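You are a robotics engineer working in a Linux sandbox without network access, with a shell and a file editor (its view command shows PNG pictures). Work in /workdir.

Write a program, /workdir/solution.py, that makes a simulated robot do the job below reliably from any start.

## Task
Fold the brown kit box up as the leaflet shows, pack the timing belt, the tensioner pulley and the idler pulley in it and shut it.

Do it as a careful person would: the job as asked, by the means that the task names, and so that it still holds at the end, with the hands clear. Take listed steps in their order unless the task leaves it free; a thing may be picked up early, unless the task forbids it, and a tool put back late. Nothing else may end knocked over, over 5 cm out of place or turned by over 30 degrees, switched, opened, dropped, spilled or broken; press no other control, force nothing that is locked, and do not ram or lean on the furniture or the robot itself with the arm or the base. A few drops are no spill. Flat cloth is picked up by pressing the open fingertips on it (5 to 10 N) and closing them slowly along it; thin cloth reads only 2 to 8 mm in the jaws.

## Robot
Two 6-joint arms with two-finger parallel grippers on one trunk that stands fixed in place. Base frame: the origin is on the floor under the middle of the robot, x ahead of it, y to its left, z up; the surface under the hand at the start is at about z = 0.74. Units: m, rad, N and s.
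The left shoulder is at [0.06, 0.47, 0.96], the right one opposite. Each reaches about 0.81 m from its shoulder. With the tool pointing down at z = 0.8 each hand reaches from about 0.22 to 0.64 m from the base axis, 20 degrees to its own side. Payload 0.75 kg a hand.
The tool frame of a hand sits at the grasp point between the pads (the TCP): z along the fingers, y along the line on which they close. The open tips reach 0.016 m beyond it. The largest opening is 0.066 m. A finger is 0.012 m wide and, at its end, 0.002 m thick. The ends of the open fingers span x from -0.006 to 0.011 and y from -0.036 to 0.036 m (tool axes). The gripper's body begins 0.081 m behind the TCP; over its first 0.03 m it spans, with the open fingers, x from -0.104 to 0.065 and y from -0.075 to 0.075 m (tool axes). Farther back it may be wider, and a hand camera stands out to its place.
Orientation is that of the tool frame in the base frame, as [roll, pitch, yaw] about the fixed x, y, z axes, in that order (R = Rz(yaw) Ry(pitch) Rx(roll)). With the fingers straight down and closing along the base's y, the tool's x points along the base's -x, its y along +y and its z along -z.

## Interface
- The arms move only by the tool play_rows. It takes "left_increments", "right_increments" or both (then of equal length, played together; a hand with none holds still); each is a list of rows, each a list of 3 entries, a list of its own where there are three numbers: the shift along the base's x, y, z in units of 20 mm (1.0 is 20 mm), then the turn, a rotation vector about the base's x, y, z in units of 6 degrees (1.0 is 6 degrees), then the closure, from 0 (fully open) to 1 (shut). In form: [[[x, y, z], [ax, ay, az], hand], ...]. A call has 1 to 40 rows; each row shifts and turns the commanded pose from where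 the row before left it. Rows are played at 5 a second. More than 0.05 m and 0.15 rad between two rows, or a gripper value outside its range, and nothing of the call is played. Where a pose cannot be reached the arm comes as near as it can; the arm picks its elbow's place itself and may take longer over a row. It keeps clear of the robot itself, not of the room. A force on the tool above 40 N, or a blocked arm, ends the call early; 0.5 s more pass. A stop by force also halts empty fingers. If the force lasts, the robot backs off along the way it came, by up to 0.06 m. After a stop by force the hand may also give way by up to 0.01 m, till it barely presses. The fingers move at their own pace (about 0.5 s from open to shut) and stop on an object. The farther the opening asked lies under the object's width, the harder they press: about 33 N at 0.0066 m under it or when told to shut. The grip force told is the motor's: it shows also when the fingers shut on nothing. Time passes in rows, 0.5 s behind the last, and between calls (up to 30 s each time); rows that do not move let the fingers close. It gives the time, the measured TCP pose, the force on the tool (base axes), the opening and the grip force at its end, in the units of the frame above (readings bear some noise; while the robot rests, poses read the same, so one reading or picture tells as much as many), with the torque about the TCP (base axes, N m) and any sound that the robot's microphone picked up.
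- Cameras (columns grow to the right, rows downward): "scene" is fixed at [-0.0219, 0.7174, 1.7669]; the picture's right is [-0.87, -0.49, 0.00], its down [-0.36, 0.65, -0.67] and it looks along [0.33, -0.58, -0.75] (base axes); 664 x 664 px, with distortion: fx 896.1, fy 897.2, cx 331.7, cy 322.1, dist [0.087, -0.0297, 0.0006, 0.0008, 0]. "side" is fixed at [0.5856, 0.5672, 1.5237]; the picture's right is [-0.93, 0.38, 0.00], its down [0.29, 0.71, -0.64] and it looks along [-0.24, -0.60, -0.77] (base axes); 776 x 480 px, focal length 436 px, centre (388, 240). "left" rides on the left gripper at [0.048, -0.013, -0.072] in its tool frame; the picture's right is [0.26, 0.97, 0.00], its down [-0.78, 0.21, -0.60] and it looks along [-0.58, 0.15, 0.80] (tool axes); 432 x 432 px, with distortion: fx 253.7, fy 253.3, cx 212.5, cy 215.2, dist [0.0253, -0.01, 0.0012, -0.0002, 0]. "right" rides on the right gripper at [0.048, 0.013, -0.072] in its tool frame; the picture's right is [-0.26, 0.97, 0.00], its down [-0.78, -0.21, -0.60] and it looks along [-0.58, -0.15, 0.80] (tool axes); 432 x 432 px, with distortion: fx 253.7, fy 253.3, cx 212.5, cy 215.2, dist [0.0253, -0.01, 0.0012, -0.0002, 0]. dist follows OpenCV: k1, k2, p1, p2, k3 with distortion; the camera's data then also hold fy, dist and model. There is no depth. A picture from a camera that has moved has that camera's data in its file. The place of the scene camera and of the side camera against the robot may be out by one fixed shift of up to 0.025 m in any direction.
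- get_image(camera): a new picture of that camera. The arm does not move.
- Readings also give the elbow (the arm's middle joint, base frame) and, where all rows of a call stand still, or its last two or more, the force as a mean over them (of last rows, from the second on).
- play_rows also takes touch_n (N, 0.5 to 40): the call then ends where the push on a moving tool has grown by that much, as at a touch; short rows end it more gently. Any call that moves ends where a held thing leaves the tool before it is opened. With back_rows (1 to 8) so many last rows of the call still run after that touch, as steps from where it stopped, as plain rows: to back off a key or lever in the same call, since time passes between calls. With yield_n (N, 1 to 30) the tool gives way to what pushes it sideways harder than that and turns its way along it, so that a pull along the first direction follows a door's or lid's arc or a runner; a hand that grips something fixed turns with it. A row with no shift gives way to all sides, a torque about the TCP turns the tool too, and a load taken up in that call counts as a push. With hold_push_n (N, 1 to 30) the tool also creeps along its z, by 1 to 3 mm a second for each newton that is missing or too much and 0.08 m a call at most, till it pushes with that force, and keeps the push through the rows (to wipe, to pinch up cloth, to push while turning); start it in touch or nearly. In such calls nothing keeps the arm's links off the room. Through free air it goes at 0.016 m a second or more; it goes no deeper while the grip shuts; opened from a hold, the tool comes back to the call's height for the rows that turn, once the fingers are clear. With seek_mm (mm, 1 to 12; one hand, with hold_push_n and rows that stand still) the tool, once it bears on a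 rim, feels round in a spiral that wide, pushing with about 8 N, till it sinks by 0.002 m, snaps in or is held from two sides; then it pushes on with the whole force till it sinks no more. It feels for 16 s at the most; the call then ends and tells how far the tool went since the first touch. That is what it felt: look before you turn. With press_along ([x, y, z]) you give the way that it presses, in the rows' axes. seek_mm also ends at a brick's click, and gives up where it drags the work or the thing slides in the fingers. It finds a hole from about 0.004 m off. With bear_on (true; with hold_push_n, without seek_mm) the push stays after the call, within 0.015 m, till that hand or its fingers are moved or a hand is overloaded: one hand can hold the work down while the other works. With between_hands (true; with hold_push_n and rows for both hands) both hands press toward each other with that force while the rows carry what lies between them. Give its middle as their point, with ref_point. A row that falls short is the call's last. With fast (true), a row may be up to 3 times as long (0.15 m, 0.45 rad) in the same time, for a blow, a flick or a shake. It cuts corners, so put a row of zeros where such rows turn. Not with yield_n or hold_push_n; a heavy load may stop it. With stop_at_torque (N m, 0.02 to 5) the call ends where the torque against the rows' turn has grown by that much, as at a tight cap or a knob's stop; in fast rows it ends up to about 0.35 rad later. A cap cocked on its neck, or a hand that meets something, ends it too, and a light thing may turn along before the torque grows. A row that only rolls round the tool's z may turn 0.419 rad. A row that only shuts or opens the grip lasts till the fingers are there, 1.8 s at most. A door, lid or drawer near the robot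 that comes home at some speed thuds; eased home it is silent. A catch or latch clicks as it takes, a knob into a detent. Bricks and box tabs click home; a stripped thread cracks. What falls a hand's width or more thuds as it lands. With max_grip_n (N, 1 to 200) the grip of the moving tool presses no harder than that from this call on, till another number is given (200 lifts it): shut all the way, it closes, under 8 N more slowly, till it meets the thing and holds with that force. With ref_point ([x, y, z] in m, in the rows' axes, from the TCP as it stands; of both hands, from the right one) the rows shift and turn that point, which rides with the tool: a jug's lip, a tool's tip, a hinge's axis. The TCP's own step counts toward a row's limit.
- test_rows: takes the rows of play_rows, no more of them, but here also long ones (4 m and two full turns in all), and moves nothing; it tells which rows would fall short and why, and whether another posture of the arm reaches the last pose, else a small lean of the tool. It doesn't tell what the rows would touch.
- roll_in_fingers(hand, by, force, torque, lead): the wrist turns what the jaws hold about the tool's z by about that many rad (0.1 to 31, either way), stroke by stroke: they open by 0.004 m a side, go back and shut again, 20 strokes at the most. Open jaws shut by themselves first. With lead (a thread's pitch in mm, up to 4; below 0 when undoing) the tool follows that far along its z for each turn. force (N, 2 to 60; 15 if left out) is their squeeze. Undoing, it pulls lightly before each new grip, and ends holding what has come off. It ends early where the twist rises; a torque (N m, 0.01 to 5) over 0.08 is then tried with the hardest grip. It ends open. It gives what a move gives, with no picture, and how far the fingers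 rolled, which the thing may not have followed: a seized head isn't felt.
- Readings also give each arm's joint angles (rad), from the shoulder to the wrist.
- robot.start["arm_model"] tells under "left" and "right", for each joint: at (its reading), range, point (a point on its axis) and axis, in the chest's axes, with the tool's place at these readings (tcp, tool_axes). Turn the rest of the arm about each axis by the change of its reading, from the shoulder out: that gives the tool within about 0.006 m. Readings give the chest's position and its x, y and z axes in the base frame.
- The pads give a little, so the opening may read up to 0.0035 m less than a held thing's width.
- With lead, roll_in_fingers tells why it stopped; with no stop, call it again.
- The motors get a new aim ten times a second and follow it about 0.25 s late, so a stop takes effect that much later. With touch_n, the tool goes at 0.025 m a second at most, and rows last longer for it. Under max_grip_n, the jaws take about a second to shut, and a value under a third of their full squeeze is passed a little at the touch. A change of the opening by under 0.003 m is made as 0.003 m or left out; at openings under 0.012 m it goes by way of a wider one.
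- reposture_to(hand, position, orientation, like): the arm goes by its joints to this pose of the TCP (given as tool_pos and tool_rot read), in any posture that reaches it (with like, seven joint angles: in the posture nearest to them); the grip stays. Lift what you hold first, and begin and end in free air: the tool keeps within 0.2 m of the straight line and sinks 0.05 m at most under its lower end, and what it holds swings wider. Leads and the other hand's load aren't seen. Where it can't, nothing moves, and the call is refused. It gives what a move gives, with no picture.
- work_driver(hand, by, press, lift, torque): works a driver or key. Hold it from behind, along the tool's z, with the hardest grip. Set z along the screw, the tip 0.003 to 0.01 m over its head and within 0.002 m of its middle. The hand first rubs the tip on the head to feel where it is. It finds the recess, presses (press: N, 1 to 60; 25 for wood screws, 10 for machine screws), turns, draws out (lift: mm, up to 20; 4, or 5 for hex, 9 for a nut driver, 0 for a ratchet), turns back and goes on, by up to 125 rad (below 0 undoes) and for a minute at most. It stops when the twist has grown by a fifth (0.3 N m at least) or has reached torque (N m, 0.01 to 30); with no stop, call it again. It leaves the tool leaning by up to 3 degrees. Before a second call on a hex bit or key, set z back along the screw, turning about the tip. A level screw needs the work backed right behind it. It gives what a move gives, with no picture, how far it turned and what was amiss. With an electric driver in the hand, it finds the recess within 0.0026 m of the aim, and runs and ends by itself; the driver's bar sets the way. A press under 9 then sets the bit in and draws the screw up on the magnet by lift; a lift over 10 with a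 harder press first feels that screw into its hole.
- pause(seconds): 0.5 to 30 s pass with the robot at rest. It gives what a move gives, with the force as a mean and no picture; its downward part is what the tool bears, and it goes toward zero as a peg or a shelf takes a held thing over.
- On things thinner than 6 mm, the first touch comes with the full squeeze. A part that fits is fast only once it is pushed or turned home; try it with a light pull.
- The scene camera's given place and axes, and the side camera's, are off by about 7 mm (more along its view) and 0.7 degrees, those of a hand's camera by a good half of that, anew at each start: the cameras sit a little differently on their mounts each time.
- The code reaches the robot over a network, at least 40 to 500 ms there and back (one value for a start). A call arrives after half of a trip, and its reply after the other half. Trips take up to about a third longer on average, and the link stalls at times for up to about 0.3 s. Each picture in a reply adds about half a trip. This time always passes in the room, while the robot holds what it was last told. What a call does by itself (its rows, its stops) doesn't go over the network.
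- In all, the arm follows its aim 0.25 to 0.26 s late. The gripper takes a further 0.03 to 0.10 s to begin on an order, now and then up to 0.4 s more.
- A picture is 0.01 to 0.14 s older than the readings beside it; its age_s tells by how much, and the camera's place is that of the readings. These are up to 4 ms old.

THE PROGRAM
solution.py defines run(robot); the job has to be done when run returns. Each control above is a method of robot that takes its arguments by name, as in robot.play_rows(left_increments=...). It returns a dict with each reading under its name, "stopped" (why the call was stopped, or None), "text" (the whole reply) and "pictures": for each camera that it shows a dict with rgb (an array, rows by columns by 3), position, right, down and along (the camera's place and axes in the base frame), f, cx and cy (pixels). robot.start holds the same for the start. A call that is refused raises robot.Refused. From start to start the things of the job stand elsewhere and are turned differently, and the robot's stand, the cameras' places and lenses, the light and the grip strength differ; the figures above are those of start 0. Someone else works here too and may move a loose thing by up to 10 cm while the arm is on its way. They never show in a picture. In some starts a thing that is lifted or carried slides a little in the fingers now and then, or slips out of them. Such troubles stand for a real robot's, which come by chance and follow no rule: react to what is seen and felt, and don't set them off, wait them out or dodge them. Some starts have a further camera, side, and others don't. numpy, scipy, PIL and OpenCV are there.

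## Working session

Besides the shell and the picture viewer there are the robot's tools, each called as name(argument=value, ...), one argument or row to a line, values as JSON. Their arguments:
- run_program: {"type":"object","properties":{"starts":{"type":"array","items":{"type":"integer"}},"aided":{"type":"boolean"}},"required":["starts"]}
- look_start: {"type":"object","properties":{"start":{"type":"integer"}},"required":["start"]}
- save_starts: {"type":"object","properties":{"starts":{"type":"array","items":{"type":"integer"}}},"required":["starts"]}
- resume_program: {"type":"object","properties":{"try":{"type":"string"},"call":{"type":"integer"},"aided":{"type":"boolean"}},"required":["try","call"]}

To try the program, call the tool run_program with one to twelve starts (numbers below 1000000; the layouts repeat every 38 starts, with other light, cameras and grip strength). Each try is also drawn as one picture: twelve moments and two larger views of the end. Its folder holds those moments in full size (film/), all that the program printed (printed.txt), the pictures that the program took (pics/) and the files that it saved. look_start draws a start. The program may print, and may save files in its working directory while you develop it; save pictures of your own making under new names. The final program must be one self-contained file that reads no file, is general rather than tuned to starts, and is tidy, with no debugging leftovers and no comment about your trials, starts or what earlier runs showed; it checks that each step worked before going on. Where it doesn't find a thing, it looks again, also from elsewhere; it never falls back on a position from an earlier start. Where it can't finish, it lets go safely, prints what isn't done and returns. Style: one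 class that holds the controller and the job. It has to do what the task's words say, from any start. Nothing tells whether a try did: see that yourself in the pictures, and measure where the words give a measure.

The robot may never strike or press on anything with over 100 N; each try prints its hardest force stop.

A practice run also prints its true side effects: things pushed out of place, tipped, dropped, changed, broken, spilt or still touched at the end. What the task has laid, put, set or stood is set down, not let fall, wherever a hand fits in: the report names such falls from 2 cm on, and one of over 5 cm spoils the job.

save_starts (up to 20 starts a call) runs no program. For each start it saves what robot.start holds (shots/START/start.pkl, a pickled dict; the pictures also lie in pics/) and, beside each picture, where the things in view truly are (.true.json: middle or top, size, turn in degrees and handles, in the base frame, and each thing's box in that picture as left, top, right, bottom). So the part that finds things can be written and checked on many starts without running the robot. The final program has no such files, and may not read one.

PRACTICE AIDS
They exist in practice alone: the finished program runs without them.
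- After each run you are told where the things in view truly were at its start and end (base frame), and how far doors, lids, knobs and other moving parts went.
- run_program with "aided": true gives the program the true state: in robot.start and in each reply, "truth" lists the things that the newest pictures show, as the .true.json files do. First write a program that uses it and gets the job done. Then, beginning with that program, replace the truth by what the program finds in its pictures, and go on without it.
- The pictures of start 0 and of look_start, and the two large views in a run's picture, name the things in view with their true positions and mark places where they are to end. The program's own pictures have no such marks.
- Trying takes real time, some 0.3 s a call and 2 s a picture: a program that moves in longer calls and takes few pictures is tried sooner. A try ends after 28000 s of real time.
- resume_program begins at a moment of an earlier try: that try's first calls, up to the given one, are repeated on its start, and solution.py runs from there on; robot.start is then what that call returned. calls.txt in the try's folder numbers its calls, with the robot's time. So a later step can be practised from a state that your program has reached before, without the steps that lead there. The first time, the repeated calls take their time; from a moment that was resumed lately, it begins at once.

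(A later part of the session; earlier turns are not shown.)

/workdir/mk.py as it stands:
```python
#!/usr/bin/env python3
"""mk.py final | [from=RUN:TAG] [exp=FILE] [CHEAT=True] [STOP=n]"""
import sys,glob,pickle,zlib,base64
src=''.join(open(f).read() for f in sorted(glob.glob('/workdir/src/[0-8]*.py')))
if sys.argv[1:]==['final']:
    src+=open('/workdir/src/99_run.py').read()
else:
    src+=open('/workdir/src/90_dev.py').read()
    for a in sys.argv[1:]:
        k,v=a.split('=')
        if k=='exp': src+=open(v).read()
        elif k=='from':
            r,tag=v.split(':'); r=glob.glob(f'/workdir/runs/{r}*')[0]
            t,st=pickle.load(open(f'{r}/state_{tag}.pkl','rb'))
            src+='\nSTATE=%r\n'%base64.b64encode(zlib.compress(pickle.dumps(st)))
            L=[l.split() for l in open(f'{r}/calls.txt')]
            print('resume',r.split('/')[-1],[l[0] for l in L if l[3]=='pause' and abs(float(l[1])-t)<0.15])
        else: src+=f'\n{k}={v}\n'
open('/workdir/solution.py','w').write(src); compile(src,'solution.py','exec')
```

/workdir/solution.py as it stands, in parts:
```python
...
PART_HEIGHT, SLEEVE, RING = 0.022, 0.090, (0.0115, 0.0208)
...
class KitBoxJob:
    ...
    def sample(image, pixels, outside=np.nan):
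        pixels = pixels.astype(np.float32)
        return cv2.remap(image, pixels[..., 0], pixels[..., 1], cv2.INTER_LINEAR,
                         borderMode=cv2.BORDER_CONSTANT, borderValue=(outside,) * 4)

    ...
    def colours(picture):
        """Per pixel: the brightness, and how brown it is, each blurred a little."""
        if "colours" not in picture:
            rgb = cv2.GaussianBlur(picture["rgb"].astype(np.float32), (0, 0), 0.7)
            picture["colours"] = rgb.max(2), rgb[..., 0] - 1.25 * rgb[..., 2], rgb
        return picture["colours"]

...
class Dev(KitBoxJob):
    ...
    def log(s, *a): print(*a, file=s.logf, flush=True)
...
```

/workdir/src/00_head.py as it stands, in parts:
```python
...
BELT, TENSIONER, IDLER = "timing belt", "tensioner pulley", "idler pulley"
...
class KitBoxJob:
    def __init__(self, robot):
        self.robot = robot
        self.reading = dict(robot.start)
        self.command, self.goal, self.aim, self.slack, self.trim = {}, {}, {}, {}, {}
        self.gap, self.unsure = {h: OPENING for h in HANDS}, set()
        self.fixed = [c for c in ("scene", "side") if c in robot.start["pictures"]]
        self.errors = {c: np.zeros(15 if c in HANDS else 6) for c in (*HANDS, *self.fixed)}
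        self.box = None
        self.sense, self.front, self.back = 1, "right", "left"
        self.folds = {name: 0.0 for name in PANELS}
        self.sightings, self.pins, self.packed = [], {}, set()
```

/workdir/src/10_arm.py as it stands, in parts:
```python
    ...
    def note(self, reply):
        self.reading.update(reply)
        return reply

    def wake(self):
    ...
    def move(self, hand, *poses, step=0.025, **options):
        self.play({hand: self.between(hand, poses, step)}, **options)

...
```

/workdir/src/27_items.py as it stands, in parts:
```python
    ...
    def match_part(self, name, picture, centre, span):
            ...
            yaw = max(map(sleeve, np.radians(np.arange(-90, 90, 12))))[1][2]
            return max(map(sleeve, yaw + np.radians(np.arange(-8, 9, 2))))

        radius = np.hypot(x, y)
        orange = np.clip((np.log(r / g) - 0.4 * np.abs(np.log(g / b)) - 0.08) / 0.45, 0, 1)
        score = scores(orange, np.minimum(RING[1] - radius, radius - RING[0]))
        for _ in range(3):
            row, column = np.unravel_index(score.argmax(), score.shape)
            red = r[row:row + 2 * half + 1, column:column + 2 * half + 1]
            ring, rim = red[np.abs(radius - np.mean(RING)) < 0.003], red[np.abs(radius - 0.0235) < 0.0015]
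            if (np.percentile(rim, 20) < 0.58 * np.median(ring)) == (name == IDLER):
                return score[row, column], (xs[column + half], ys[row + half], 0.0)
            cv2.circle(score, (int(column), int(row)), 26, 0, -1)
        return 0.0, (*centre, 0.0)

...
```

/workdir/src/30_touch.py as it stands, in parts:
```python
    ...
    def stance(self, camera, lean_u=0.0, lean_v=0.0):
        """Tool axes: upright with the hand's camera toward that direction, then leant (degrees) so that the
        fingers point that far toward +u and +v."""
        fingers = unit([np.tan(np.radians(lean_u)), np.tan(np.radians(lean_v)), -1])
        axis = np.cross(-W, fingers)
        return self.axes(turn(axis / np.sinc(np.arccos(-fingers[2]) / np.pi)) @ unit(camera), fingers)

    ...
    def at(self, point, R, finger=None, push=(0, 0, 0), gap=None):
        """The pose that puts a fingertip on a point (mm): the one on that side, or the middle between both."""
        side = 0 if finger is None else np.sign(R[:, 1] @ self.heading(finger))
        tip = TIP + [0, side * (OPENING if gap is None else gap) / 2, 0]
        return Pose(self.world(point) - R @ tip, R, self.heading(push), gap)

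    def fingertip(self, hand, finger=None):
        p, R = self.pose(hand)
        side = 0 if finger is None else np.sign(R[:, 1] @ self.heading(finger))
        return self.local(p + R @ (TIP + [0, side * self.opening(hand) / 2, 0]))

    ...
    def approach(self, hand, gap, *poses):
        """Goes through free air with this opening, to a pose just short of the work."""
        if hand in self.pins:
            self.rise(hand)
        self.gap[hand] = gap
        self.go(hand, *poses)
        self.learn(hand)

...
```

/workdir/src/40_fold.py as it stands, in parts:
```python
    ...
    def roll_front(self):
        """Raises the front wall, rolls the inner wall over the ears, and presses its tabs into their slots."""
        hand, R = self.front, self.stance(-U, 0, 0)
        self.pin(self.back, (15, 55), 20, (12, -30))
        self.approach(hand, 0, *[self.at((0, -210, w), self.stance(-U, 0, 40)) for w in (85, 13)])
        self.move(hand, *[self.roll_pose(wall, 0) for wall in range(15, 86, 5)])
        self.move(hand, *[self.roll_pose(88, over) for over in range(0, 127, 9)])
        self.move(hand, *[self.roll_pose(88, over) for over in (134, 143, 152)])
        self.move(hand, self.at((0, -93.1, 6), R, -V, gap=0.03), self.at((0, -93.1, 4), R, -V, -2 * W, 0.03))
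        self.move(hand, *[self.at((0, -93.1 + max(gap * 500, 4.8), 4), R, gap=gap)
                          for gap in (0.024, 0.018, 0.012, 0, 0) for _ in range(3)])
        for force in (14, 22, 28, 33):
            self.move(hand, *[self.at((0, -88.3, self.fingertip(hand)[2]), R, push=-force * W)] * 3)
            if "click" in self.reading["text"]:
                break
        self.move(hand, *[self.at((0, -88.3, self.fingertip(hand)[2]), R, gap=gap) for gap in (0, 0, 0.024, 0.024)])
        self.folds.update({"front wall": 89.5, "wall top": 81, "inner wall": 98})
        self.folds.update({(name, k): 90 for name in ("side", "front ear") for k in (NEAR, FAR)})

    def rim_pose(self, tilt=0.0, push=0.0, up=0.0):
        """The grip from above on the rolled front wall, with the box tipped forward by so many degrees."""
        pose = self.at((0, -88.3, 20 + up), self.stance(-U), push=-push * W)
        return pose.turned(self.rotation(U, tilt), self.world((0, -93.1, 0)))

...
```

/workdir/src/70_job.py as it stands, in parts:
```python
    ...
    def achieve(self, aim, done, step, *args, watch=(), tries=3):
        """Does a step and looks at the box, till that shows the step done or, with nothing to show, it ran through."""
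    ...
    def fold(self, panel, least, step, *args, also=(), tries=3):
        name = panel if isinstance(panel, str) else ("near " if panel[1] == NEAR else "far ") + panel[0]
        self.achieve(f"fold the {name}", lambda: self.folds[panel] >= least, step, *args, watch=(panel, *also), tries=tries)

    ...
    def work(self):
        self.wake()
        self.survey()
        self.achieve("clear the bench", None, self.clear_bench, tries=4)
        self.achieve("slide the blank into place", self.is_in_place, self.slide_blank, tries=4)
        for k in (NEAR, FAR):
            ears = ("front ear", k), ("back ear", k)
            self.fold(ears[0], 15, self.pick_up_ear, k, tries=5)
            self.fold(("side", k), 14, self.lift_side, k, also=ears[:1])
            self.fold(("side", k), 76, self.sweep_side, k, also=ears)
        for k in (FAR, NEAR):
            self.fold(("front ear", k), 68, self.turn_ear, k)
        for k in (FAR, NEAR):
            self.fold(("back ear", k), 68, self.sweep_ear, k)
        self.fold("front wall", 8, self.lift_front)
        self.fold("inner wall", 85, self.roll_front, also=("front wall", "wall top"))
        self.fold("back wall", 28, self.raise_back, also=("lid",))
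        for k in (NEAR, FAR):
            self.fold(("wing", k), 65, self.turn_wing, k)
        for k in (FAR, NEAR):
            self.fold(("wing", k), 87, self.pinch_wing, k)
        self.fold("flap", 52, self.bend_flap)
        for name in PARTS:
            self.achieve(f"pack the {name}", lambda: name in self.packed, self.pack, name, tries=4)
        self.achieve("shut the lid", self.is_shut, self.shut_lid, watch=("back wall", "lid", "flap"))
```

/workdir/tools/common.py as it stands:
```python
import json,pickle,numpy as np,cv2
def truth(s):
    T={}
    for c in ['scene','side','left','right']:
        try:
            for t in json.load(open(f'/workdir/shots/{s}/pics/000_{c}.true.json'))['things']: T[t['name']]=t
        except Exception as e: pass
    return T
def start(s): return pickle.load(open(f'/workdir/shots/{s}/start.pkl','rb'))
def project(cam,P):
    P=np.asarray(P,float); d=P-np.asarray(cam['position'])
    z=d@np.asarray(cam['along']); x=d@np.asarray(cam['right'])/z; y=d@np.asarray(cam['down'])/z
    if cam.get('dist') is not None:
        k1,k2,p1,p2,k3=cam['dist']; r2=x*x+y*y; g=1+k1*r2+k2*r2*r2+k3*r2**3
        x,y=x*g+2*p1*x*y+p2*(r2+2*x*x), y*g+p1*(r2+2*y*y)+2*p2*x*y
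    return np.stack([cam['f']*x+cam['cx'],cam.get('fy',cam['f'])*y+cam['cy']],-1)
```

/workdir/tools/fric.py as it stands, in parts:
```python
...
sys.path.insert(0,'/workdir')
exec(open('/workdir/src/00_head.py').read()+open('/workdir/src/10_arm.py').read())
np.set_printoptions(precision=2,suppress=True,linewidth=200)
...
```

```bash
cd /workdir && cat > tools/t10.py <<'E'
import sys,numpy as np,cv2,json,glob
sys.path.insert(0,'/workdir'); sys.path.insert(0,'/workdir/tools')
import solution as S
from common import *
rows=[];tiles=[]
def feats(s,p,xy,name,tag):
    cell,half=0.0015,42
    xs,ys=(c+cell*np.arange(-16-half,17+half) for c in xy)
    plane=np.stack([*np.meshgrid(xs,ys),np.full((len(ys),len(xs)),S.BENCH+S.PART_HEIGHT)],-1)
    I=s.sample(s.colours(p)[2],s.project(p,plane),0)+10; r,g,b=I.transpose(2,0,1)
    x,y=np.meshgrid(*[cell*np.arange(-half,half+1)]*2); radius=np.hypot(x,y)
    tint=np.clip((np.log(r/g)-0.4*np.abs(np.log(g/b))-0.08)/0.45,0,1); depth=np.minimum(S.RING[1]-radius,radius-S.RING[0])
    shape,near=np.clip(0.5+depth/cell,0,1).astype(np.float32),(depth>-0.011).astype(np.float32); shape=(shape-shape.sum()/near.sum())*near
    total,sq=(cv2.matchTemplate(t,near,cv2.TM_CCORR) for t in (tint,tint**2)); sc=cv2.matchTemplate(tint,shape,cv2.TM_CCORR)/np.sqrt(np.maximum(sq-total**2/near.sum(),0.012*near.sum())*(shape**2).sum())
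    row,col=np.unravel_index(sc.argmax(),sc.shape)
    if sc.max()<0.66: return
    J=I[row:row+85,col:col+85]
    prof=np.array([[np.percentile(J[...,c][np.abs(radius-q)<0.001],[20,50]) for c in range(3)] for q in np.arange(0,0.036,0.001)])
    rows.append((name==S.IDLER,tag,prof))
for n in range(38):
    st=start(n); s=S.KitBoxJob(type('R',(),{'start':st})); T=truth(n)
    for c in ('scene','side','right'):
        p=dict(st['pictures'][c],name='scene'); p['axes']=np.column_stack([p['right'],p['down'],p['along']]); p['position']=np.array(p['position'])
        for name in (S.TENSIONER,S.IDLER): feats(s,p,T[name]['centre'][:2],name,c)
T=truth(1)
for f in sorted(glob.glob('runs/057_start1/pics/*_right.json'))[:22]:
    p=json.load(open(f)); p.update(name='scene',rgb=cv2.imread(f[:-4]+'png')[...,::-1],axes=np.column_stack([p['right'],p['down'],p['along']]),position=np.array(p['position']))
    for name in (S.TENSIONER,S.IDLER): feats(s,p,T[name]['centre'][:2],name,'right')
Y=np.array([r[0] for r in rows]); P=np.array([r[2] for r in rows]); tag=np.array([r[1] for r in rows]); print(len(Y),[(t,(tag==t).sum()) for t in set(tag)])
res=[]
for q in range(19,28):
  for c in range(3):
    for k in range(2):
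      for q2 in (16,8,30,33):
        for c2 in range(3):
            f=np.log(P[:,q,c,k]/P[:,q2,c2,1]); a,b=np.percentile(f[Y],99),np.percentile(f[~Y],1)
            res.append(((b-a),q,c,k,q2,c2,np.exp(a),np.exp(b),np.exp(f[Y].max()),np.exp(f[~Y].min())))
for r in sorted(res)[::-1][:14]: print(np.round(r,2).tolist())
E
python3 tools/t10.py
```

```text
176 [(np.str_('side'), np.int64(42)), (np.str_('scene'), np.int64(60)), (np.str_('right'), np.int64(74))]
[0.37, 23.0, 0.0, 1.0, 16.0, 1.0, 1.06, 1.53, 1.21, 1.4]
[0.3, 22.0, 0.0, 1.0, 16.0, 1.0, 1.11, 1.5, 1.25, 1.44]
[0.26, 24.0, 0.0, 1.0, 16.0, 1.0, 1.13, 1.47, 1.14, 1.34]
[0.25, 21.0, 0.0, 1.0, 16.0, 0.0, 0.69, 0.88, 0.79, 0.85]
[0.19, 23.0, 1.0, 1.0, 16.0, 1.0, 0.86, 1.04, 0.92, 1.0]
[0.18, 22.0, 1.0, 1.0, 16.0, 1.0, 0.85, 1.03, 0.9, 1.02]
[0.18, 22.0, 0.0, 1.0, 16.0, 0.0, 0.69, 0.82, 0.77, 0.81]
[0.18, 21.0, 2.0, 1.0, 16.0, 2.0, 0.87, 1.04, 0.9, 1.02]
[0.17, 21.0, 1.0, 1.0, 16.0, 1.0, 0.85, 1.01, 0.85, 1.0]
[0.17, 22.0, 1.0, 1.0, 16.0, 2.0, 1.14, 1.35, 1.18, 1.32]
[0.14, 20.0, 1.0, 1.0, 16.0, 1.0, 0.87, 1.0, 0.87, 1.0]
[0.14, 22.0, 2.0, 1.0, 16.0, 2.0, 0.97, 1.12, 0.98, 1.11]
[0.13, 25.0, 0.0, 1.0, 16.0, 1.0, 1.2, 1.37, 1.2, 1.3]
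[0.13, 23.0, 0.0, 1.0, 16.0, 0.0, 0.68, 0.77, 0.75, 0.75]
```

```bash
cd /workdir && python3 - <<'E'
import sys; sys.path.insert(0,'tools'); from sub import sub
sub('27_items.py','''            red = r[row:row + 2 * half + 1, column:column + 2 * half + 1]
            ring, rim = red[np.abs(radius - np.mean(RING)) < 0.003], red[np.abs(radius - 0.0235) < 0.0015]
            if (np.percentile(rim, 20) < 0.58 * np.median(ring)) == (name == IDLER):
''','''            window = np.s_[row:row + 2 * half + 1, column:column + 2 * half + 1]
            ring, rim = g[window][np.abs(radius - 0.016) < 0.001], r[window][np.abs(radius - 0.023) < 0.001]
            black_rim = np.median(rim) < 1.29 * np.median(ring)
            if black_rim == (name == IDLER):
''')
sub('40_fold.py','''        for force in (14, 22, 28, 33):
            self.move(hand, *[self.at((0, -88.3, self.fingertip(hand)[2]), R, push=-force * W)] * 3)
            if "click" in self.reading["text"]:
                break
''','''        for force in (14, 22, 28):
            self.move(hand, *[self.at((0, -88.3, self.fingertip(hand)[2]), R, push=-force * W)] * 3)
''')
sub('40_fold.py','''    def rim_pose(self''','''    def lock_front(self):
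        """Presses on the top of the front wall till both tabs have clicked home."""
        hand, R = self.front, self.stance(-V, 0, 10)
        for u in (0, -45, 45):
            if self.clicks < 2:
                self.approach(hand, 0, self.at((u, -88, 85), R), self.at((u, -88, 60), R))
                self.move(hand, *[self.at((u, -88, 51), R, push=-f * W) for f in (0, 5, 10, 15, 20, 20, 20, 10, 0)],
                          self.at((u, -88, 85), R))

    def rim_pose(self''')
sub('10_arm.py','''        self.reading.update(reply)
''','''        self.reading.update(reply)
        self.clicks += sum(line.count("click") for line in re.findall("heard: .*", reply.get("text") or ""))
''')
sub('00_head.py','''        self.sightings, self.pins, self.packed = [], {}, set()''','''        self.sightings, self.pins, self.packed, self.clicks = [], {}, set(), 0''')
sub('70_job.py','''        self.fold("back wall", 28''','''        self.achieve("lock the front wall", None, self.lock_front)
        self.fold("back wall", 28''')
E
./mk.py CHEAT=True;  ONLY=lock_front python3 tools/dry.py 1 0 | grep -v leaf
```

```text
1 calls 280 rows 2904
0 calls 270 rows 2875
```

run_program(
  starts=[0,16,5,9],
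  aided=true,
)

```text
start 0: the program ran to its end; ended at 378 s after 177 calls; force stops 0; side effects: none; picture: runs/058_start0/film.png
truly, at the start (base frame, m): brown kit box middle [0.476, 0.014, 0.741], turned -170.0 degrees; timing belt middle [0.411, 0.346, 0.751], turned -13.0 degrees; brown kit box inside top [0.476, 0.013, 0.743], turned -170.0 degrees; tensioner pulley middle [0.405, -0.452, 0.751], turned 7.0 degrees; idler pulley middle [0.509, -0.429, 0.751], turned -142.0 degrees; brown kit box lid flap middle [0.536, -0.313, 0.741], turned to 0.0 degrees (shut 90.0, open 0.0); brown kit box right front ear middle [0.336, 0.108, 0.741], turned to -0.0 degrees (shut 90.0, open 0.0); brown kit box right lid wing middle [0.409, -0.231, 0.741], turned to 0.0 degrees (shut 90.0, open 0.0); brown kit box right side middle [0.357, -0.008, 0.741], turned to 0.0 degrees (shut 90.0, open 0.0); brown kit box lid middle [0.517, -0.208, 0.741], turned to 0.0 degrees (shut 90.0, open 0.0); brown kit box front wall middle [0.455, 0.128, 0.741], turned to -0.0 degrees (shut 90.0, open 0.0); brown kit box wall top middle [0.45, 0.155, 0.741], turned to -0.0 degrees (shut 90.0, open 0.0); brown kit box inner wall middle [0.445, 0.182, 0.741], turned to 0.0 degrees (shut 90.0, open 0.0); brown kit box left lid wing middle [0.627, -0.191, 0.741], turned to 0.0 degrees (shut 90.0, open 0.0); brown kit box right back ear middle [0.379, -0.121, 0.741], turned to 0.0 degrees (shut 90.0, open 0.0); brown kit box back wall middle [0.497, -0.1, 0.741], turned to -0.0 degrees (shut 90.0, open 0.0)
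truly, at the end (base frame, m): brown kit box middle [0.428, 0.076, 0.742], turned -177.0 degrees; timing belt middle [0.406, 0.403, 0.751], turned 1.0 degrees; brown kit box inside top [0.428, 0.075, 0.743], turned -177.0 degrees; tensioner pulley middle [0.405, -0.452, 0.751], turned 7.0 degrees; idler pulley middle [0.509, -0.429, 0.751], turned -142.0 degrees; brown kit box back wall middle [0.433, -0.039, 0.742], turned to -0.0 degrees (shut 90.0, open 0.0); brown kit box right front ear middle [0.308, 0.183, 0.764], turned to -35.4 degrees (shut 90.0, open 0.0); brown kit box right back ear middle [0.316, -0.036, 0.764], turned to -43.2 degrees (shut 90.0, open 0.0); brown kit box left back ear middle [0.535, -0.034, 0.765], turned to -5.8 degrees (shut 90.0, open 0.0); brown kit box right side middle [0.33, 0.072, 0.766], turned to 85.7 degrees (shut 90.0, open 0.0); brown kit box lid middle [0.438, -0.15, 0.741], turned to 0.0 degrees (shut 90.0, open 0.0); brown kit box left side middle [0.527, 0.081, 0.766], turned to 84.2 degrees (shut 90.0, open 0.0); brown kit box front wall middle [0.423, 0.192, 0.742], turned to 0.0 degrees (shut 90.0, open 0.0); brown kit box wall top middle [0.422, 0.219, 0.742], turned to 0.0 degrees (shut 90.0, open 0.0); brown kit box inner wall middle [0.421, 0.246, 0.742], turned to -0.0 degrees (shut 90.0, open 0.0); brown kit box right lid wing middle [0.328, -0.158, 0.742], turned to 0.0 degrees (shut 90.0, open 0.0)
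truly, parts that move: brown kit box lid flap turns from 90 (shut) to 0 (open) degrees: 0 at the start, 0 to 0 on the way, 0 at the end; brown kit box right front ear turns from 90 (shut) to 0 (open) degrees: -0 at the start, -76.4 to 50.6 on the way, -35.4 at the end; brown kit box right lid wing turns from 90 (shut) to 0 (open) degrees: 0 at the start, 0 to 0 on the way, 0 at the end; brown kit box right side turns from 90 (shut) to 0 (open) degrees: 0 at the start, 0 to 160.1 on the way, 85.7 at the end; brown kit box lid turns from 90 (shut) to 0 (open) degrees: 0 at the start, -0.1 to 0 on the way, 0 at the end; brown kit box front wall turns from 90 (shut) to 0 (open) degrees: -0 at the start, -0 to -0 on the way, 0 at the end; brown kit box wall top turns from 90 (shut) to 0 (open) degrees: -0 at the start, -0 to 0.1 on the way, 0 at the end; brown kit box inner wall turns from 90 (shut) to 0 (open) degrees: 0 at the start, 0 to 0 on the way, -0 at the end
Trouble on the way to fold the near front ear: a pose is out of reach.
TROUBLE a pose is out of reach
steps 9

start 16: the program ran to its end; ended at 296 s after 140 calls; force stops 0; side effects: none; picture: runs/058_start16/film.png
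truly, at the start (base frame, m): brown kit box middle [0.386, -0.24, 0.741], turned -2.0 degrees; timing belt middle [0.342, 0.301, 0.751], turned -8.0 degrees; brown kit box inside top [0.386, -0.238, 0.743], turned -2.0 degrees; tensioner pulley middle [0.61, -0.498, 0.751], turned -176.0 degrees; idler pulley middle [0.335, -0.484, 0.751], turned 49.0 degrees; brown kit box left lid wing middle [0.285, -0.006, 0.741], turned to 0.0 degrees (shut 90.0, open 0.0); brown kit box left back ear middle [0.27, -0.12, 0.741], turned to 0.0 degrees (shut 90.0, open 0.0); brown kit box lid middle [0.395, -0.014, 0.741], turned to 0.0 degrees (shut 90.0, open 0.0); brown kit box inner wall middle [0.378, -0.41, 0.741], turned to 0.0 degrees (shut 90.0, open 0.0); brown kit box wall top middle [0.38, -0.383, 0.741], turned to -0.0 degrees (shut 90.0, open 0.0); brown kit box back wall middle [0.39, -0.124, 0.741], turned to -0.0 degrees (shut 90.0, open 0.0); brown kit box front wall middle [0.381, -0.356, 0.741], turned to -0.0 degrees (shut 90.0, open 0.0); brown kit box lid flap middle [0.399, 0.092, 0.741], turned to 0.0 degrees (shut 90.0, open 0.0); brown kit box right front ear middle [0.501, -0.362, 0.741], turned to -0.0 degrees (shut 90.0, open 0.0); brown kit box left front ear middle [0.26, -0.352, 0.741], turned to -0.0 degrees (shut 90.0, open 0.0); brown kit box left side middle [0.265, -0.235, 0.741], turned to 0.0 degrees (shut 90.0, open 0.0)
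truly, at the end (base frame, m): brown kit box middle [0.456, -0.065, 0.742], turned -2.0 degrees; timing belt middle [0.403, 0.405, 0.751], turned 0.0 degrees; brown kit box inside top [0.456, -0.063, 0.743], turned -2.0 degrees; tensioner pulley middle [0.61, -0.498, 0.751], turned -176.0 degrees; idler pulley middle [0.335, -0.484, 0.751], turned 49.0 degrees; brown kit box inner wall middle [0.45, -0.235, 0.742], turned to 0.0 degrees (shut 90.0, open 0.0); brown kit box wall top middle [0.451, -0.208, 0.742], turned to 0.1 degrees (shut 90.0, open 0.0); brown kit box front wall middle [0.452, -0.18, 0.742], turned to 0.0 degrees (shut 90.0, open 0.0); brown kit box back wall middle [0.46, 0.051, 0.742], turned to -0.0 degrees (shut 90.0, open 0.0); brown kit box lid middle [0.463, 0.162, 0.741], turned to 0.0 degrees (shut 90.0, open 0.0); brown kit box left back ear middle [0.339, 0.054, 0.742], turned to 0.1 degrees (shut 90.0, open 0.0); brown kit box left front ear middle [0.332, -0.178, 0.742], turned to 0.0 degrees (shut 90.0, open 0.0); brown kit box left lid wing middle [0.353, 0.168, 0.742], turned to 0.0 degrees (shut 90.0, open 0.0); brown kit box right front ear middle [0.573, -0.186, 0.742], turned to 0.0 degrees (shut 90.0, open 0.0); brown kit box right back ear middle [0.58, 0.047, 0.742], turned to 0.1 degrees (shut 90.0, open 0.0); brown kit box left side middle [0.335, -0.061, 0.742], turned to 0.0 degrees (shut 90.0, open 0.0)
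truly, parts that move: brown kit box left lid wing turns from 90 (shut) to 0 (open) degrees: 0 at the start, 0 to 0 on the way, 0 at the end; brown kit box left back ear turns from 90 (shut) to 0 (open) degrees: 0 at the start, 0 to 0.1 on the way, 0.1 at the end; brown kit box lid turns from 90 (shut) to 0 (open) degrees: 0 at the start, -0.1 to 0 on the way, 0 at the end; brown kit box inner wall turns from 90 (shut) to 0 (open) degrees: 0 at the start, 0 to 0 on the way, 0 at the end; brown kit box wall top turns from 90 (shut) to 0 (open) degrees: -0 at the start, -0 to 0.1 on the way, 0.1 at the end; brown kit box back wall turns from 90 (shut) to 0 (open) degrees: -0 at the start, -0 to -0 on the way, -0 at the end; brown kit box front wall turns from 90 (shut) to 0 (open) degrees: -0 at the start, -0 to 0.1 on the way, 0 at the end; brown kit box lid flap turns from 90 (shut) to 0 (open) degrees: 0 at the start, 0 to 0 on the way, 0 at the end
Trouble on the way to fold the near side: the jaws missed the ear.
Trouble on the way to fold the near side: the jaws missed the ear.
Trouble on the way to fold the near side: the jaws missed the ear.
TROUBLE could not fold the near side
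steps 3

start 5: the program ran to its end; ended at 223 s after 120 calls; force stops 4, the hardest at 53 N; side effects: none; picture: runs/058_start5/film.png
truly, at the start (base frame, m): brown kit box middle [0.406, -0.017, 0.741], turned 38.0 degrees; timing belt middle [0.408, 0.455, 0.751], turned 27.0 degrees; brown kit box inside top [0.405, -0.016, 0.743], turned 38.0 degrees; tensioner pulley middle [0.33, -0.367, 0.751], turned 99.0 degrees; idler pulley middle [0.363, -0.282, 0.751], turned -40.0 degrees; brown kit box back wall middle [0.335, 0.074, 0.741], turned to -0.0 degrees (shut 90.0, open 0.0); brown kit box lid middle [0.267, 0.161, 0.741], turned to -0.0 degrees (shut 90.0, open 0.0); brown kit box left front ear middle [0.384, -0.184, 0.741], turned to -0.0 degrees (shut 90.0, open 0.0); brown kit box right back ear middle [0.43, 0.148, 0.741], turned to 0.0 degrees (shut 90.0, open 0.0); brown kit box right lid wing middle [0.352, 0.232, 0.741], turned to 0.0 degrees (shut 90.0, open 0.0); brown kit box left lid wing middle [0.178, 0.095, 0.741], turned to 0.0 degrees (shut 90.0, open 0.0); brown kit box left back ear middle [0.241, -0.001, 0.741], turned to 0.0 degrees (shut 90.0, open 0.0); brown kit box lid flap middle [0.202, 0.244, 0.741], turned to 0.0 degrees (shut 90.0, open 0.0); brown kit box left side middle [0.311, -0.092, 0.741], turned to 0.0 degrees (shut 90.0, open 0.0); brown kit box right side middle [0.502, 0.057, 0.741], turned to 0.0 degrees (shut 90.0, open 0.0); brown kit box wall top middle [0.495, -0.13, 0.741], turned to -0.0 degrees (shut 90.0, open 0.0)
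truly, at the end (base frame, m): brown kit box middle [0.412, -0.03, 0.742], turned 38.0 degrees; timing belt middle [0.408, 0.455, 0.751], turned 27.0 degrees; brown kit box inside top [0.411, -0.028, 0.743], turned 38.0 degrees; tensioner pulley middle [0.33, -0.367, 0.751], turned 99.0 degrees; idler pulley middle [0.434, -0.4, 0.751], turned -71.0 degrees; brown kit box back wall middle [0.341, 0.062, 0.742], turned to -0.0 degrees (shut 90.0, open 0.0); brown kit box right back ear middle [0.437, 0.135, 0.742], turned to 0.0 degrees (shut 90.0, open 0.0); brown kit box left front ear middle [0.388, -0.196, 0.742], turned to 0.0 degrees (shut 90.0, open 0.0); brown kit box right side middle [0.508, 0.044, 0.742], turned to 0.0 degrees (shut 90.0, open 0.0); brown kit box lid middle [0.274, 0.15, 0.741], turned to 0.0 degrees (shut 90.0, open 0.0); brown kit box wall top middle [0.499, -0.143, 0.742], turned to 0.0 degrees (shut 90.0, open 0.0); brown kit box right lid wing middle [0.36, 0.22, 0.742], turned to 0.2 degrees (shut 90.0, open 0.0); brown kit box inner wall middle [0.516, -0.164, 0.742], turned to 0.0 degrees (shut 90.0, open 0.0); brown kit box left back ear middle [0.246, -0.012, 0.742], turned to 0.0 degrees (shut 90.0, open 0.0); brown kit box front wall middle [0.483, -0.121, 0.742], turned to 0.0 degrees (shut 90.0, open 0.0); brown kit box left side middle [0.316, -0.103, 0.742], turned to 0.0 degrees (shut 90.0, open 0.0)
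truly, parts that move: brown kit box back wall turns from 90 (shut) to 0 (open) degrees: -0 at the start, -0 to -0 on the way, -0 at the end; brown kit box lid turns from 90 (shut) to 0 (open) degrees: -0 at the start, -0 to -0 on the way, 0 at the end; brown kit box left front ear turns from 90 (shut) to 0 (open) degrees: -0 at the start, -0 to -0 on the way, 0 at the end; brown kit box right back ear turns from 90 (shut) to 0 (open) degrees: 0 at the start, 0 to 0 on the way, 0 at the end; brown kit box right lid wing turns from 90 (shut) to 0 (open) degrees: 0 at the start, 0 to 0.2 on the way, 0.2 at the end; brown kit box left lid wing turns from 90 (shut) to 0 (open) degrees: 0 at the start, 0 to 0.2 on the way, 0.2 at the end; brown kit box left back ear turns from 90 (shut) to 0 (open) degrees: 0 at the start, 0 to 0 on the way, 0 at the end; brown kit box lid flap turns from 90 (shut) to 0 (open) degrees: 0 at the start, 0 to 0 on the way, 0 at the end
Trouble on the way to slide the blank into place: stopped in row 3 (left hand): the force on the tool passed its limit at 50 N (the readings are from after the stop); the commanded pose is now the measured one.
Trouble on the way to slide the blank into place: stopped in row 5 (left hand): the force on the tool passed its limit at 44 N (the readings are from after the stop); the commanded pose is now the measured one.
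Trouble on the way to slide the blank into place: stopped in row 3 (left hand): the force on the tool passed its limit at 53 N (the readings are from after the stop); the commanded pose is now the measured one.
Trouble on the way to slide the blank into place: stopped in row 4 (left hand): the force on the tool passed its limit at 48 N (the readings are from after the stop); the commanded pose is now the measured one.
TROUBLE could not slide the blank into place
steps 1

start 9: the program ran to its end; ended at 304 s after 150 calls; force stops 0; side effects: none; picture: runs/058_start9/film.png
truly, at the start (base frame, m): brown kit box middle [0.425, 0.013, 0.741], turned 27.0 degrees; timing belt middle [0.417, 0.412, 0.751], turned 21.0 degrees; brown kit box inside top [0.424, 0.014, 0.743], turned 27.0 degrees; tensioner pulley middle [0.523, -0.279, 0.751], turned -48.0 degrees; idler pulley middle [0.653, -0.186, 0.751], turned -81.0 degrees; brown kit box lid middle [0.322, 0.214, 0.741], turned to -0.0 degrees (shut 90.0, open 0.0); brown kit box back wall middle [0.372, 0.116, 0.741], turned to -0.0 degrees (shut 90.0, open 0.0); brown kit box right lid wing middle [0.419, 0.267, 0.741], turned to 0.0 degrees (shut 90.0, open 0.0); brown kit box right back ear middle [0.48, 0.17, 0.741], turned to 0.0 degrees (shut 90.0, open 0.0); brown kit box lid flap middle [0.274, 0.309, 0.741], turned to 0.0 degrees (shut 90.0, open 0.0); brown kit box left lid wing middle [0.222, 0.167, 0.741], turned to 0.0 degrees (shut 90.0, open 0.0); brown kit box left back ear middle [0.265, 0.06, 0.741], turned to 0.0 degrees (shut 90.0, open 0.0); brown kit box left front ear middle [0.371, -0.147, 0.741], turned to -0.0 degrees (shut 90.0, open 0.0); brown kit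 box right side middle [0.532, 0.067, 0.741], turned to 0.0 degrees (shut 90.0, open 0.0); brown kit box left side middle [0.317, -0.042, 0.741], turned to 0.0 degrees (shut 90.0, open 0.0); brown kit box front wall middle [0.477, -0.091, 0.741], turned to -0.0 degrees (shut 90.0, open 0.0)
truly, at the end (base frame, m): brown kit box middle [0.461, -0.056, 0.742], turned -3.0 degrees; timing belt middle [0.417, 0.412, 0.751], turned 21.0 degrees; brown kit box inside top [0.461, -0.054, 0.743], turned -3.0 degrees; tensioner pulley middle [0.525, -0.401, 0.751], turned -72.0 degrees; idler pulley middle [0.426, -0.398, 0.751], turned -56.0 degrees; brown kit box inner wall middle [0.452, -0.226, 0.742], turned to 0.0 degrees (shut 90.0, open 0.0); brown kit box wall top middle [0.454, -0.199, 0.742], turned to 0.0 degrees (shut 90.0, open 0.0); brown kit box front wall middle [0.455, -0.172, 0.742], turned to 0.1 degrees (shut 90.0, open 0.0); brown kit box back wall middle [0.467, 0.06, 0.742], turned to -0.0 degrees (shut 90.0, open 0.0); brown kit box left back ear middle [0.347, 0.065, 0.742], turned to 0.1 degrees (shut 90.0, open 0.0); brown kit box lid middle [0.473, 0.17, 0.742], turned to 0.0 degrees (shut 90.0, open 0.0); brown kit box left front ear middle [0.335, -0.167, 0.742], turned to 0.0 degrees (shut 90.0, open 0.0); brown kit box left lid wing middle [0.363, 0.179, 0.742], turned to 0.1 degrees (shut 90.0, open 0.0); brown kit box right front ear middle [0.575, -0.18, 0.742], turned to 0.0 degrees (shut 90.0, open 0.0); brown kit box right back ear middle [0.588, 0.053, 0.742], turned to 0.1 degrees (shut 90.0, open 0.0); brown kit box left side middle [0.341, -0.05, 0.742], turned to -0.0 degrees (shut 90.0, open 0.0)
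truly, parts that move: brown kit box lid turns from 90 (shut) to 0 (open) degrees: -0 at the start, -0.1 to -0 on the way, 0 at the end; brown kit box back wall turns from 90 (shut) to 0 (open) degrees: -0 at the start, -0 to -0 on the way, -0 at the end; brown kit box right lid wing turns from 90 (shut) to 0 (open) degrees: 0 at the start, 0 to 0 on the way, 0 at the end; brown kit box right back ear turns from 90 (shut) to 0 (open) degrees: 0 at the start, 0 to 0.1 on the way, 0.1 at the end; brown kit box lid flap turns from 90 (shut) to 0 (open) degrees: 0 at the start, 0 to 0 on the way, 0 at the end; brown kit box left lid wing turns from 90 (shut) to 0 (open) degrees: 0 at the start, 0 to 0.1 on the way, 0.1 at the end; brown kit box left back ear turns from 90 (shut) to 0 (open) degrees: 0 at the start, 0 to 0.1 on the way, 0.1 at the end; brown kit box left front ear turns from 90 (shut) to 0 (open) degrees: -0 at the start, -0 to 1.1 on the way, 0 at the end
Trouble on the way to fold the near side: the jaws missed the ear.
Trouble on the way to fold the near side: the jaws missed the ear.
Trouble on the way to fold the near side: the jaws missed the ear.
TROUBLE could not fold the near side
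steps 3
```

```bash
cd /workdir; for n in 16 5; do echo == $n; awk '/^survey/{print} /^2 slide/{p=1} p' runs/058_start$n/log.txt | cut -c1-175 | head -32; done
```

```text
== 16
survey 12 [ 381.  -244.2   -2.8] [-5.  -4.2 -0. ]
2 slide_blank  t=127
      .slide_blank:746 B[ 31.1 190.4  17.3] e[1.1 0.4 1.3] F[ 2 -2  2] g0.0 | box [0 0] -0 
      .slide_blank:746 F[  0.7 -98.1  17. ] e[0.6 1.9 1. ] F[ 1 -1  3] g0.0 | box [0 0] -0 
      .slide_blank:751 B[ 31.3 191.1  30.6] e[ 1.3  1.1 -3.4] F[ 0  0 -3] g0.0 F[   0.2 -101.3   30.7] e[ 0.3 -1.3 -3.3] F[ 0 -1 -2] g0.0 | box [ -1 -24] 1 
   true | box [ -1 -24] 1 
      .slide_blank:746 B[ 31.2 190.4  18.6] e[1.2 0.4 2.6] F[ 1 -2  2] g0.0 | box [0 0] 0 
      .slide_blank:746 F[  -0.8 -100.2   18.5] e[-0.8 -0.2  2.5] F[1 1 3] g0.0 | box [0 0] 0 
      .slide_blank:751 B[ 33.1 188.4  33.5] e[ 3.  -1.5 -0.5] F[ 3 -2 -2] g0.0 F[ -1.8 -98.5  30.2] e[-1.9  1.5 -3.8] F[ 0  0 -2] g0.0 | box [ 3 -7] 2 
   true | box [ 3 -7] 2 
3 pick_up_ear -1 t=172
      .pin:684 B[ 2.8 61.5 12.4] e[-2.1  1.4 -1.6] F[-2  4  3] g0.0 | box [0 0] 0 
      .pin:685 B[ 5.5 59.1  5.7] e[ 0.5 -0.9  0.7] F[-8  9 25] g0.0 | box [ 2 -1] 0 
      .pick_up_ear:762 F[-118.8 -122.9   14.3] e[-0.8  1.1  1.5] F[0 1 1] g66.0 | box [ 2 -2] 0 
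      .pick_up_ear:763 F[-119.5 -122.9    4.9] e[-1.5 -1.8  2.1] F[-5 -6 16] g66.0 | box [ 2 -2] 0 
      .pick_up_ear:765 F[-117.9 -119.9    4.9] e[ 0.2 -3.8 -0. ] F[ -7 -12  14] g66.0 | box [ 2 -2] 0 
      .pick_up_ear:768 F[-117.3  -94.2   62.7] e[ 0.9 -0.7 -1.8] F[ 4  3 -3] g66.0 | box [ 3 -2] 0 
   true | box [ 3 -3] 0 
4 lift_side -1 t=201
      .lift_side:778 F[-133.  -142.    34.9] e[-2.  -1.2  1.7] F[-3 -1  4] g66.0 | box [0 0] 0 
      .lift_side:779 F[-129.6  -97.9   13.5] e[ 1.4  0.6 -0.3] F[1 2 2] g0.0 | box [5 5] -1 
   TROUBLE the jaws missed the ear ['lift_side:783']
      .let_go:718 B[ 8.3 57.9 11. ] e[-1.9 -6.3  5.1] F[-5  3  6] g15.4 | box [6 5] -1 
      .let_go:719 B[-1.3 94.4 41.7] e[ 2.2 -1.9  0. ] F[ 4 -4 -4] g16.1 | box [6 7] -1 
      .let_go:718 F[-128.6  -98.5   13.1] e[ 0.9 -0.6 -0.4] F[-2 -1  2] g16.1 | box [6 7] -1 
      .let_go:719 F[-139.1 -128.2   50. ] e[ 2.5  1.  -0.6] F[ 3  2 -4] g16.1 | box [6 6] -1 
   true | box [6 6] -1 
      .pin:684 B[ 1.9 60.2 13.5] e[-3.   0.1 -0.5] F[-3  3  4] g0.0 | box [0 0] 0 
      .pin:685 B[ 4.7 57.8  5.6] e[-0.2 -2.1  0.6] F[-7  6 21] g0.0 | box [ 1 -1] 0 
      .lift_side:778 F[-133.4 -142.9   34.6] e[-2.4 -2.2  1.5] F[-2 -2  3] g65.5 | box [ 2 -1] 0 
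      .lift_side:779 F[-128.3  -96.3   13. ] e[ 2.6  2.2 -0.7] F[1 2 2] g0.0 | box [7 4] -2 
   TROUBLE the jaws missed the ear ['lift_side:783']
== 5
survey 11 [412.2 -19.4  37.8] [ 6.2 -2.4 -0. ]
2 slide_blank  t=126
      .slide_blank:746 B[ 33.5 188.3  24.8] e[ 3.5 -1.6  8.8] F[-1  7 21] g0.0 | box [ 0 -1] 0 
      .slide_blank:746 F[   0.6 -100.1   17.8] e[ 0.6 -0.2  1.8] F[ 1 -1  1] g0.0 | box [ 0 -1] 0 
   >> stopped in row 3 (left hand): the force on the tool passed its limit at 50 N (the readings are from after the stop); the
      .slide_blank:751 B[-97.9 227.2  25.6] e[0. 0. 0.] F[-1  1 -1] g0.0 F[ 49.5 -20.3   3.9] e[0. 0. 0.] F[ 1  0 -3] g0.0 | box [-8 57] 38 
   TROUBLE stopped in row 3 (left hand): the force on the tool passed its limit at 50 N (the readings are from after the stop); the commanded pose is now the measured one ['sl
      .let_go:718 B[-96.8 225.8  25.5] e[ 0.9 -1.2 -0.2] F[-1  3 16] g16.0 | box [-8 57] 38 
      .let_go:719 B[-103.9  235.6   65.7] e[-0.9  2.  -9.3] F[ 2 -3 -3] g16.0 | box [-8 58] 38 
      .let_go:718 F[ 51.2 -18.7   7.2] e[1.5 1.4 3.3] F[ 5  6 -3] g16.0 | box [-8 58] 38 
      .let_go:719 F[ 45.8 -23.4  56. ] e[0.6 1.1 2.4] F[ 6  6 -3] g16.0 | box [-8 58] 38 
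   true | box [-8 58] 38 
      .slide_blank:746 B[ 28.9 189.4  25.1] e[-1.2 -0.5  9.1] F[-1  7 16] g0.0 | box [0 0] 0 
      .slide_blank:746 F[  -0.9 -101.    17.2] e[-0.8 -0.9  1.2] F[1 0 1] g0.0 | box [0 0] 0 
   >> stopped in row 5 (left hand): the force on the tool passed its limit at 44 N (the readings are from after the stop); the
      .slide_blank:751 B[-98.7 221.4  25.8] e[0. 0. 0.] F[0 0 0] g0.0 F[ 53.2 -22.7   3.7] e[0. 0. 0.] F[-4 -4  2] g0.0 | box [-5 55] 38 
   TROUBLE stopped in row 5 (left hand): the force on the tool passed its limit at 44 N (the readings are from after the stop); the commanded pose is now the measured one ['sl
      .let_go:718 B[-98.  220.5  25.4] e[ 0.7 -0.8 -0.4] F[-3  1 17] g16.0 | box [-6 55] 38 
      .let_go:719 B[-104.5  231.2   67.8] e[-0.5  3.4 -7.3] F[ 3 -5 -2] g16.0 | box [-6 56] 38 
      .let_go:718 F[ 54.2 -21.7   3.5] e[ 0.9  1.  -0.2] F[-1 -2  7] g16.0 | box [-6 56] 38 
      .let_go:719 F[ 47.1 -27.8  46.6] e[-0.9 -0.6 -6.7] F[ 6  5 -3] g16.0 | box [-6 56] 38 
   true | box [-6 56] 38 
      .slide_blank:746 B[ 29.8 187.1  24.8] e[-0.2 -2.7  8.8] F[ 0  6 22] g0.0 | box [-1 -1] 0 
      .slide_blank:746 F[  2.1 -99.4  18.1] e[2.  0.6 2.1] F[ 2 -1  1] g0.0 | box [ 0 -1] 0 
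   >> stopped in row 3 (left hand): the force on the tool passed its limit at 53 N (the readings are from after the stop); the
      .slide_blank:751 B[-95.6 219.7  25.7] e[0. 0. 0.] F[-1  1  0] g0.0 F[ 52.7 -24.8   3.7] e[0. 0. 0.] F[-3 -4  0] g0.0 | box [-4 52] 38 
   TROUBLE stopped in row 3 (left hand): the force on the tool passed its limit at 53 N (the readings are from after the stop); the commanded pose is now the measured one ['sl
      .let_go:718 B[-93.8 219.4  25.5] e[ 1.7 -0.  -0.2] F[-1 -2 15] g14.9 | box [-5 51] 38 
      .let_go:719 B[-101.2  230.6   67.5] e[-0.2  4.5 -7.5] F[ 3 -4 -3] g16.0 | box [-5 53] 38 
      .let_go:718 F[ 54.4 -23.3   3.5] e[ 1.4  1.3 -0.2] F[3 2 8] g16.0 | box [-5 53] 38 
      .let_go:719 F[ 48.1 -28.5  49.3] e[ 0.1  0.4 -4. ] F[ 6  5 -2] g16.0 | box [-6 52] 38 
   true | box [-6 52] 38 
```

```bash
cd /workdir && grep -v '^      \.' runs/058_start0/log.txt | cut -c1-170; tail -12 runs/058_start0/log.txt | cut -c1-170; grep -v '^      \.' runs/058_start9/log.txt | cut -c1-120 | head -40
```

```text
survey 14 [ 471.6   11.7 -169.6] [-4.4 -2.3  0. ]
1 clear_bench  t=75
      match timing belt left 0.86 [408.5 345.  -14. ] [1.9 1.3]
      match tensioner pulley right 0.88 [ 399.5 -454.5    0. ] [-1.1 -0.2]
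      match idler pulley right 0.93 [ 501.5 -432.     0. ] [-3.1 -0.7]
      match timing belt left 0.97 [407. 345. -14.] [0.4 1.3]
      match timing belt left 0.98 [407. 345. -14.] [0.4 1.3]
   true | box [0 0] 0 
2 slide_blank  t=103
   true | box [ 7 13] -4 
   true | box [2 5] -1 
3 pick_up_ear -1 t=141
   true | box [ 2 -2] -0 
4 lift_side -1 t=165
   true | box [1 0] -1 sN26
5 sweep_side -1 t=194
   true | box [3 0] 1 sN95 feN-43 beN-43
6 pick_up_ear 1 t=230
   true | box [0 0] 1 sN95 feN-43 beN-43
7 lift_side 1 t=249
   true | box [0 0] -1 sN95 feN-43 beN-43 sF24
8 sweep_side 1 t=276
   true | box [-6 -2] -3 sN95 beN-43 sF85 feF-4 beF-6
9 turn_ear 1 t=322
   true | box [-2  3] 1 sN95 feN-43 beN-43 sF84 feF78 beF-6
10 turn_ear -1 t=359
   >> left hand out of reach, approached as far as the arm can: row 5 (row 5: joint 6 at its end (1 is at the shoulder); short
   TROUBLE a pose is out of reach ['turn_ear:839', 'move:292']
   >> left hand out of reach, approached as far as the arm can: row 1 (row 1: joint 6 at its end (1 is at the shoulder); short
END a pose is out of reach
      .turn_ear:836 F[-121.5 -113.    60.6] e[-2.5  1.6  1.8] F[1 1 1] g65.8 | box [0 0] -0 sN95 feN-43 beN-43 sF84 feF78 beF-6
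      .turn_ear:837 F[-121.2 -113.7   30.3] e[-1.3  0.8 -0.5] F[1 1 1] g65.8 | box [0 0] -0 sN95 feN-43 beN-43 sF84 feF78 beF-6
      .turn_ear:838 F[-121.8 -116.3   28.1] e[-1.9 -1.6 -2.7] F[ 0 -1  3] g2.0 | box [0 0] -0 sN94 feN-44 beN-43 sF84 feF78 beF-6
   >> left hand out of reach, approached as far as the arm can: row 5 (row 5: joint 6 at its end (1 is at the shoulder); short
      .turn_ear:839 F[-119.4 -120.5   25.2] e[0. 0. 0.] F[ 0  4 -2] g2.0 | box [1 0] -0 sN87 feN-35 beN-43 sF84 feF78 beF-6
   TROUBLE a pose is out of reach ['turn_ear:839', 'move:292']
      .let_go:718 B[-6.8 52.9 12.2] e[-2.  -5.3  5.2] F[-6  3  5] g15.5 | box [2 1] -0 sN86 feN-35 beN-43 sF84 feF78 beF-6
      .let_go:719 B[-10.5  89.8  42.3] e[ 1.9 -0.4 -2.4] F[ 5 -3 -5] g16.0 | box [2 2] -0 sN86 feN-35 beN-43 sF84 beF-6
      .let_go:718 F[-116.3 -121.4   26.6] e[ 3.  -1.   1.3] F[-2 -2  1] g17.7 | box [2 2] -0 sN86 feN-35 beN-43 sF84 beF-6
      .let_go:719 F[-121.6 -120.6   76.3] e[ 1.9 -0.3  1.2] F[ 0 -1 -4] g17.7 | box [2 2] -0 sN86 feN-35 beN-43 sF84 beF-6
   >> left hand out of reach, approached as far as the arm can: row 1 (row 1: joint 6 at its end (1 is at the shoulder); short
END a pose is out of reach
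survey 12 [421.7  11.2  26.7] [-3.3 -1.8 -0. ]
1 clear_bench  t=84
      match timing belt left 0.97 [416.  412.5  20. ] [2.3 2.3]
      match tensioner pulley right 0.90 [ 516.5 -282.     0. ] [-3.2 -1.2]
      match idler pulley right 0.38 [ 629. -558.    0.] [ -20.7 -370.2]
      match idler pulley scene 0.84 [ 648.5 -187.5    0. ] [-1.2  0.3]
      match tensioner pulley right 0.88 [ 518. -282.    0.] [-1.7 -1.2]
      match tensioner pulley right 0.89 [ 516.5 -280.5    0. ] [-3.2  0.3]
      match idler pulley right 0.93 [ 648.5 -189.     0. ] [-1.2 -1.2]
      match idler pulley right 0.90 [ 648.5 -189.     0. ] [-1.2 -1.2]
   true | box [0 0] 0 
2 slide_blank  t=141
   true | box [4 3] 5 
   true | box [ 4 -2] 2 
3 pick_up_ear -1 t=184
   true | box [ 3 -4] 0 
4 lift_side -1 t=211
   TROUBLE the jaws missed the ear ['lift_side:783']
   true | box [7 9] -2 
   TROUBLE the jaws missed the ear ['lift_side:783']
   true | box [10  9] -1 
   TROUBLE the jaws missed the ear ['lift_side:783']
   true | box [12 10] -2 
END could not fold the near side
```

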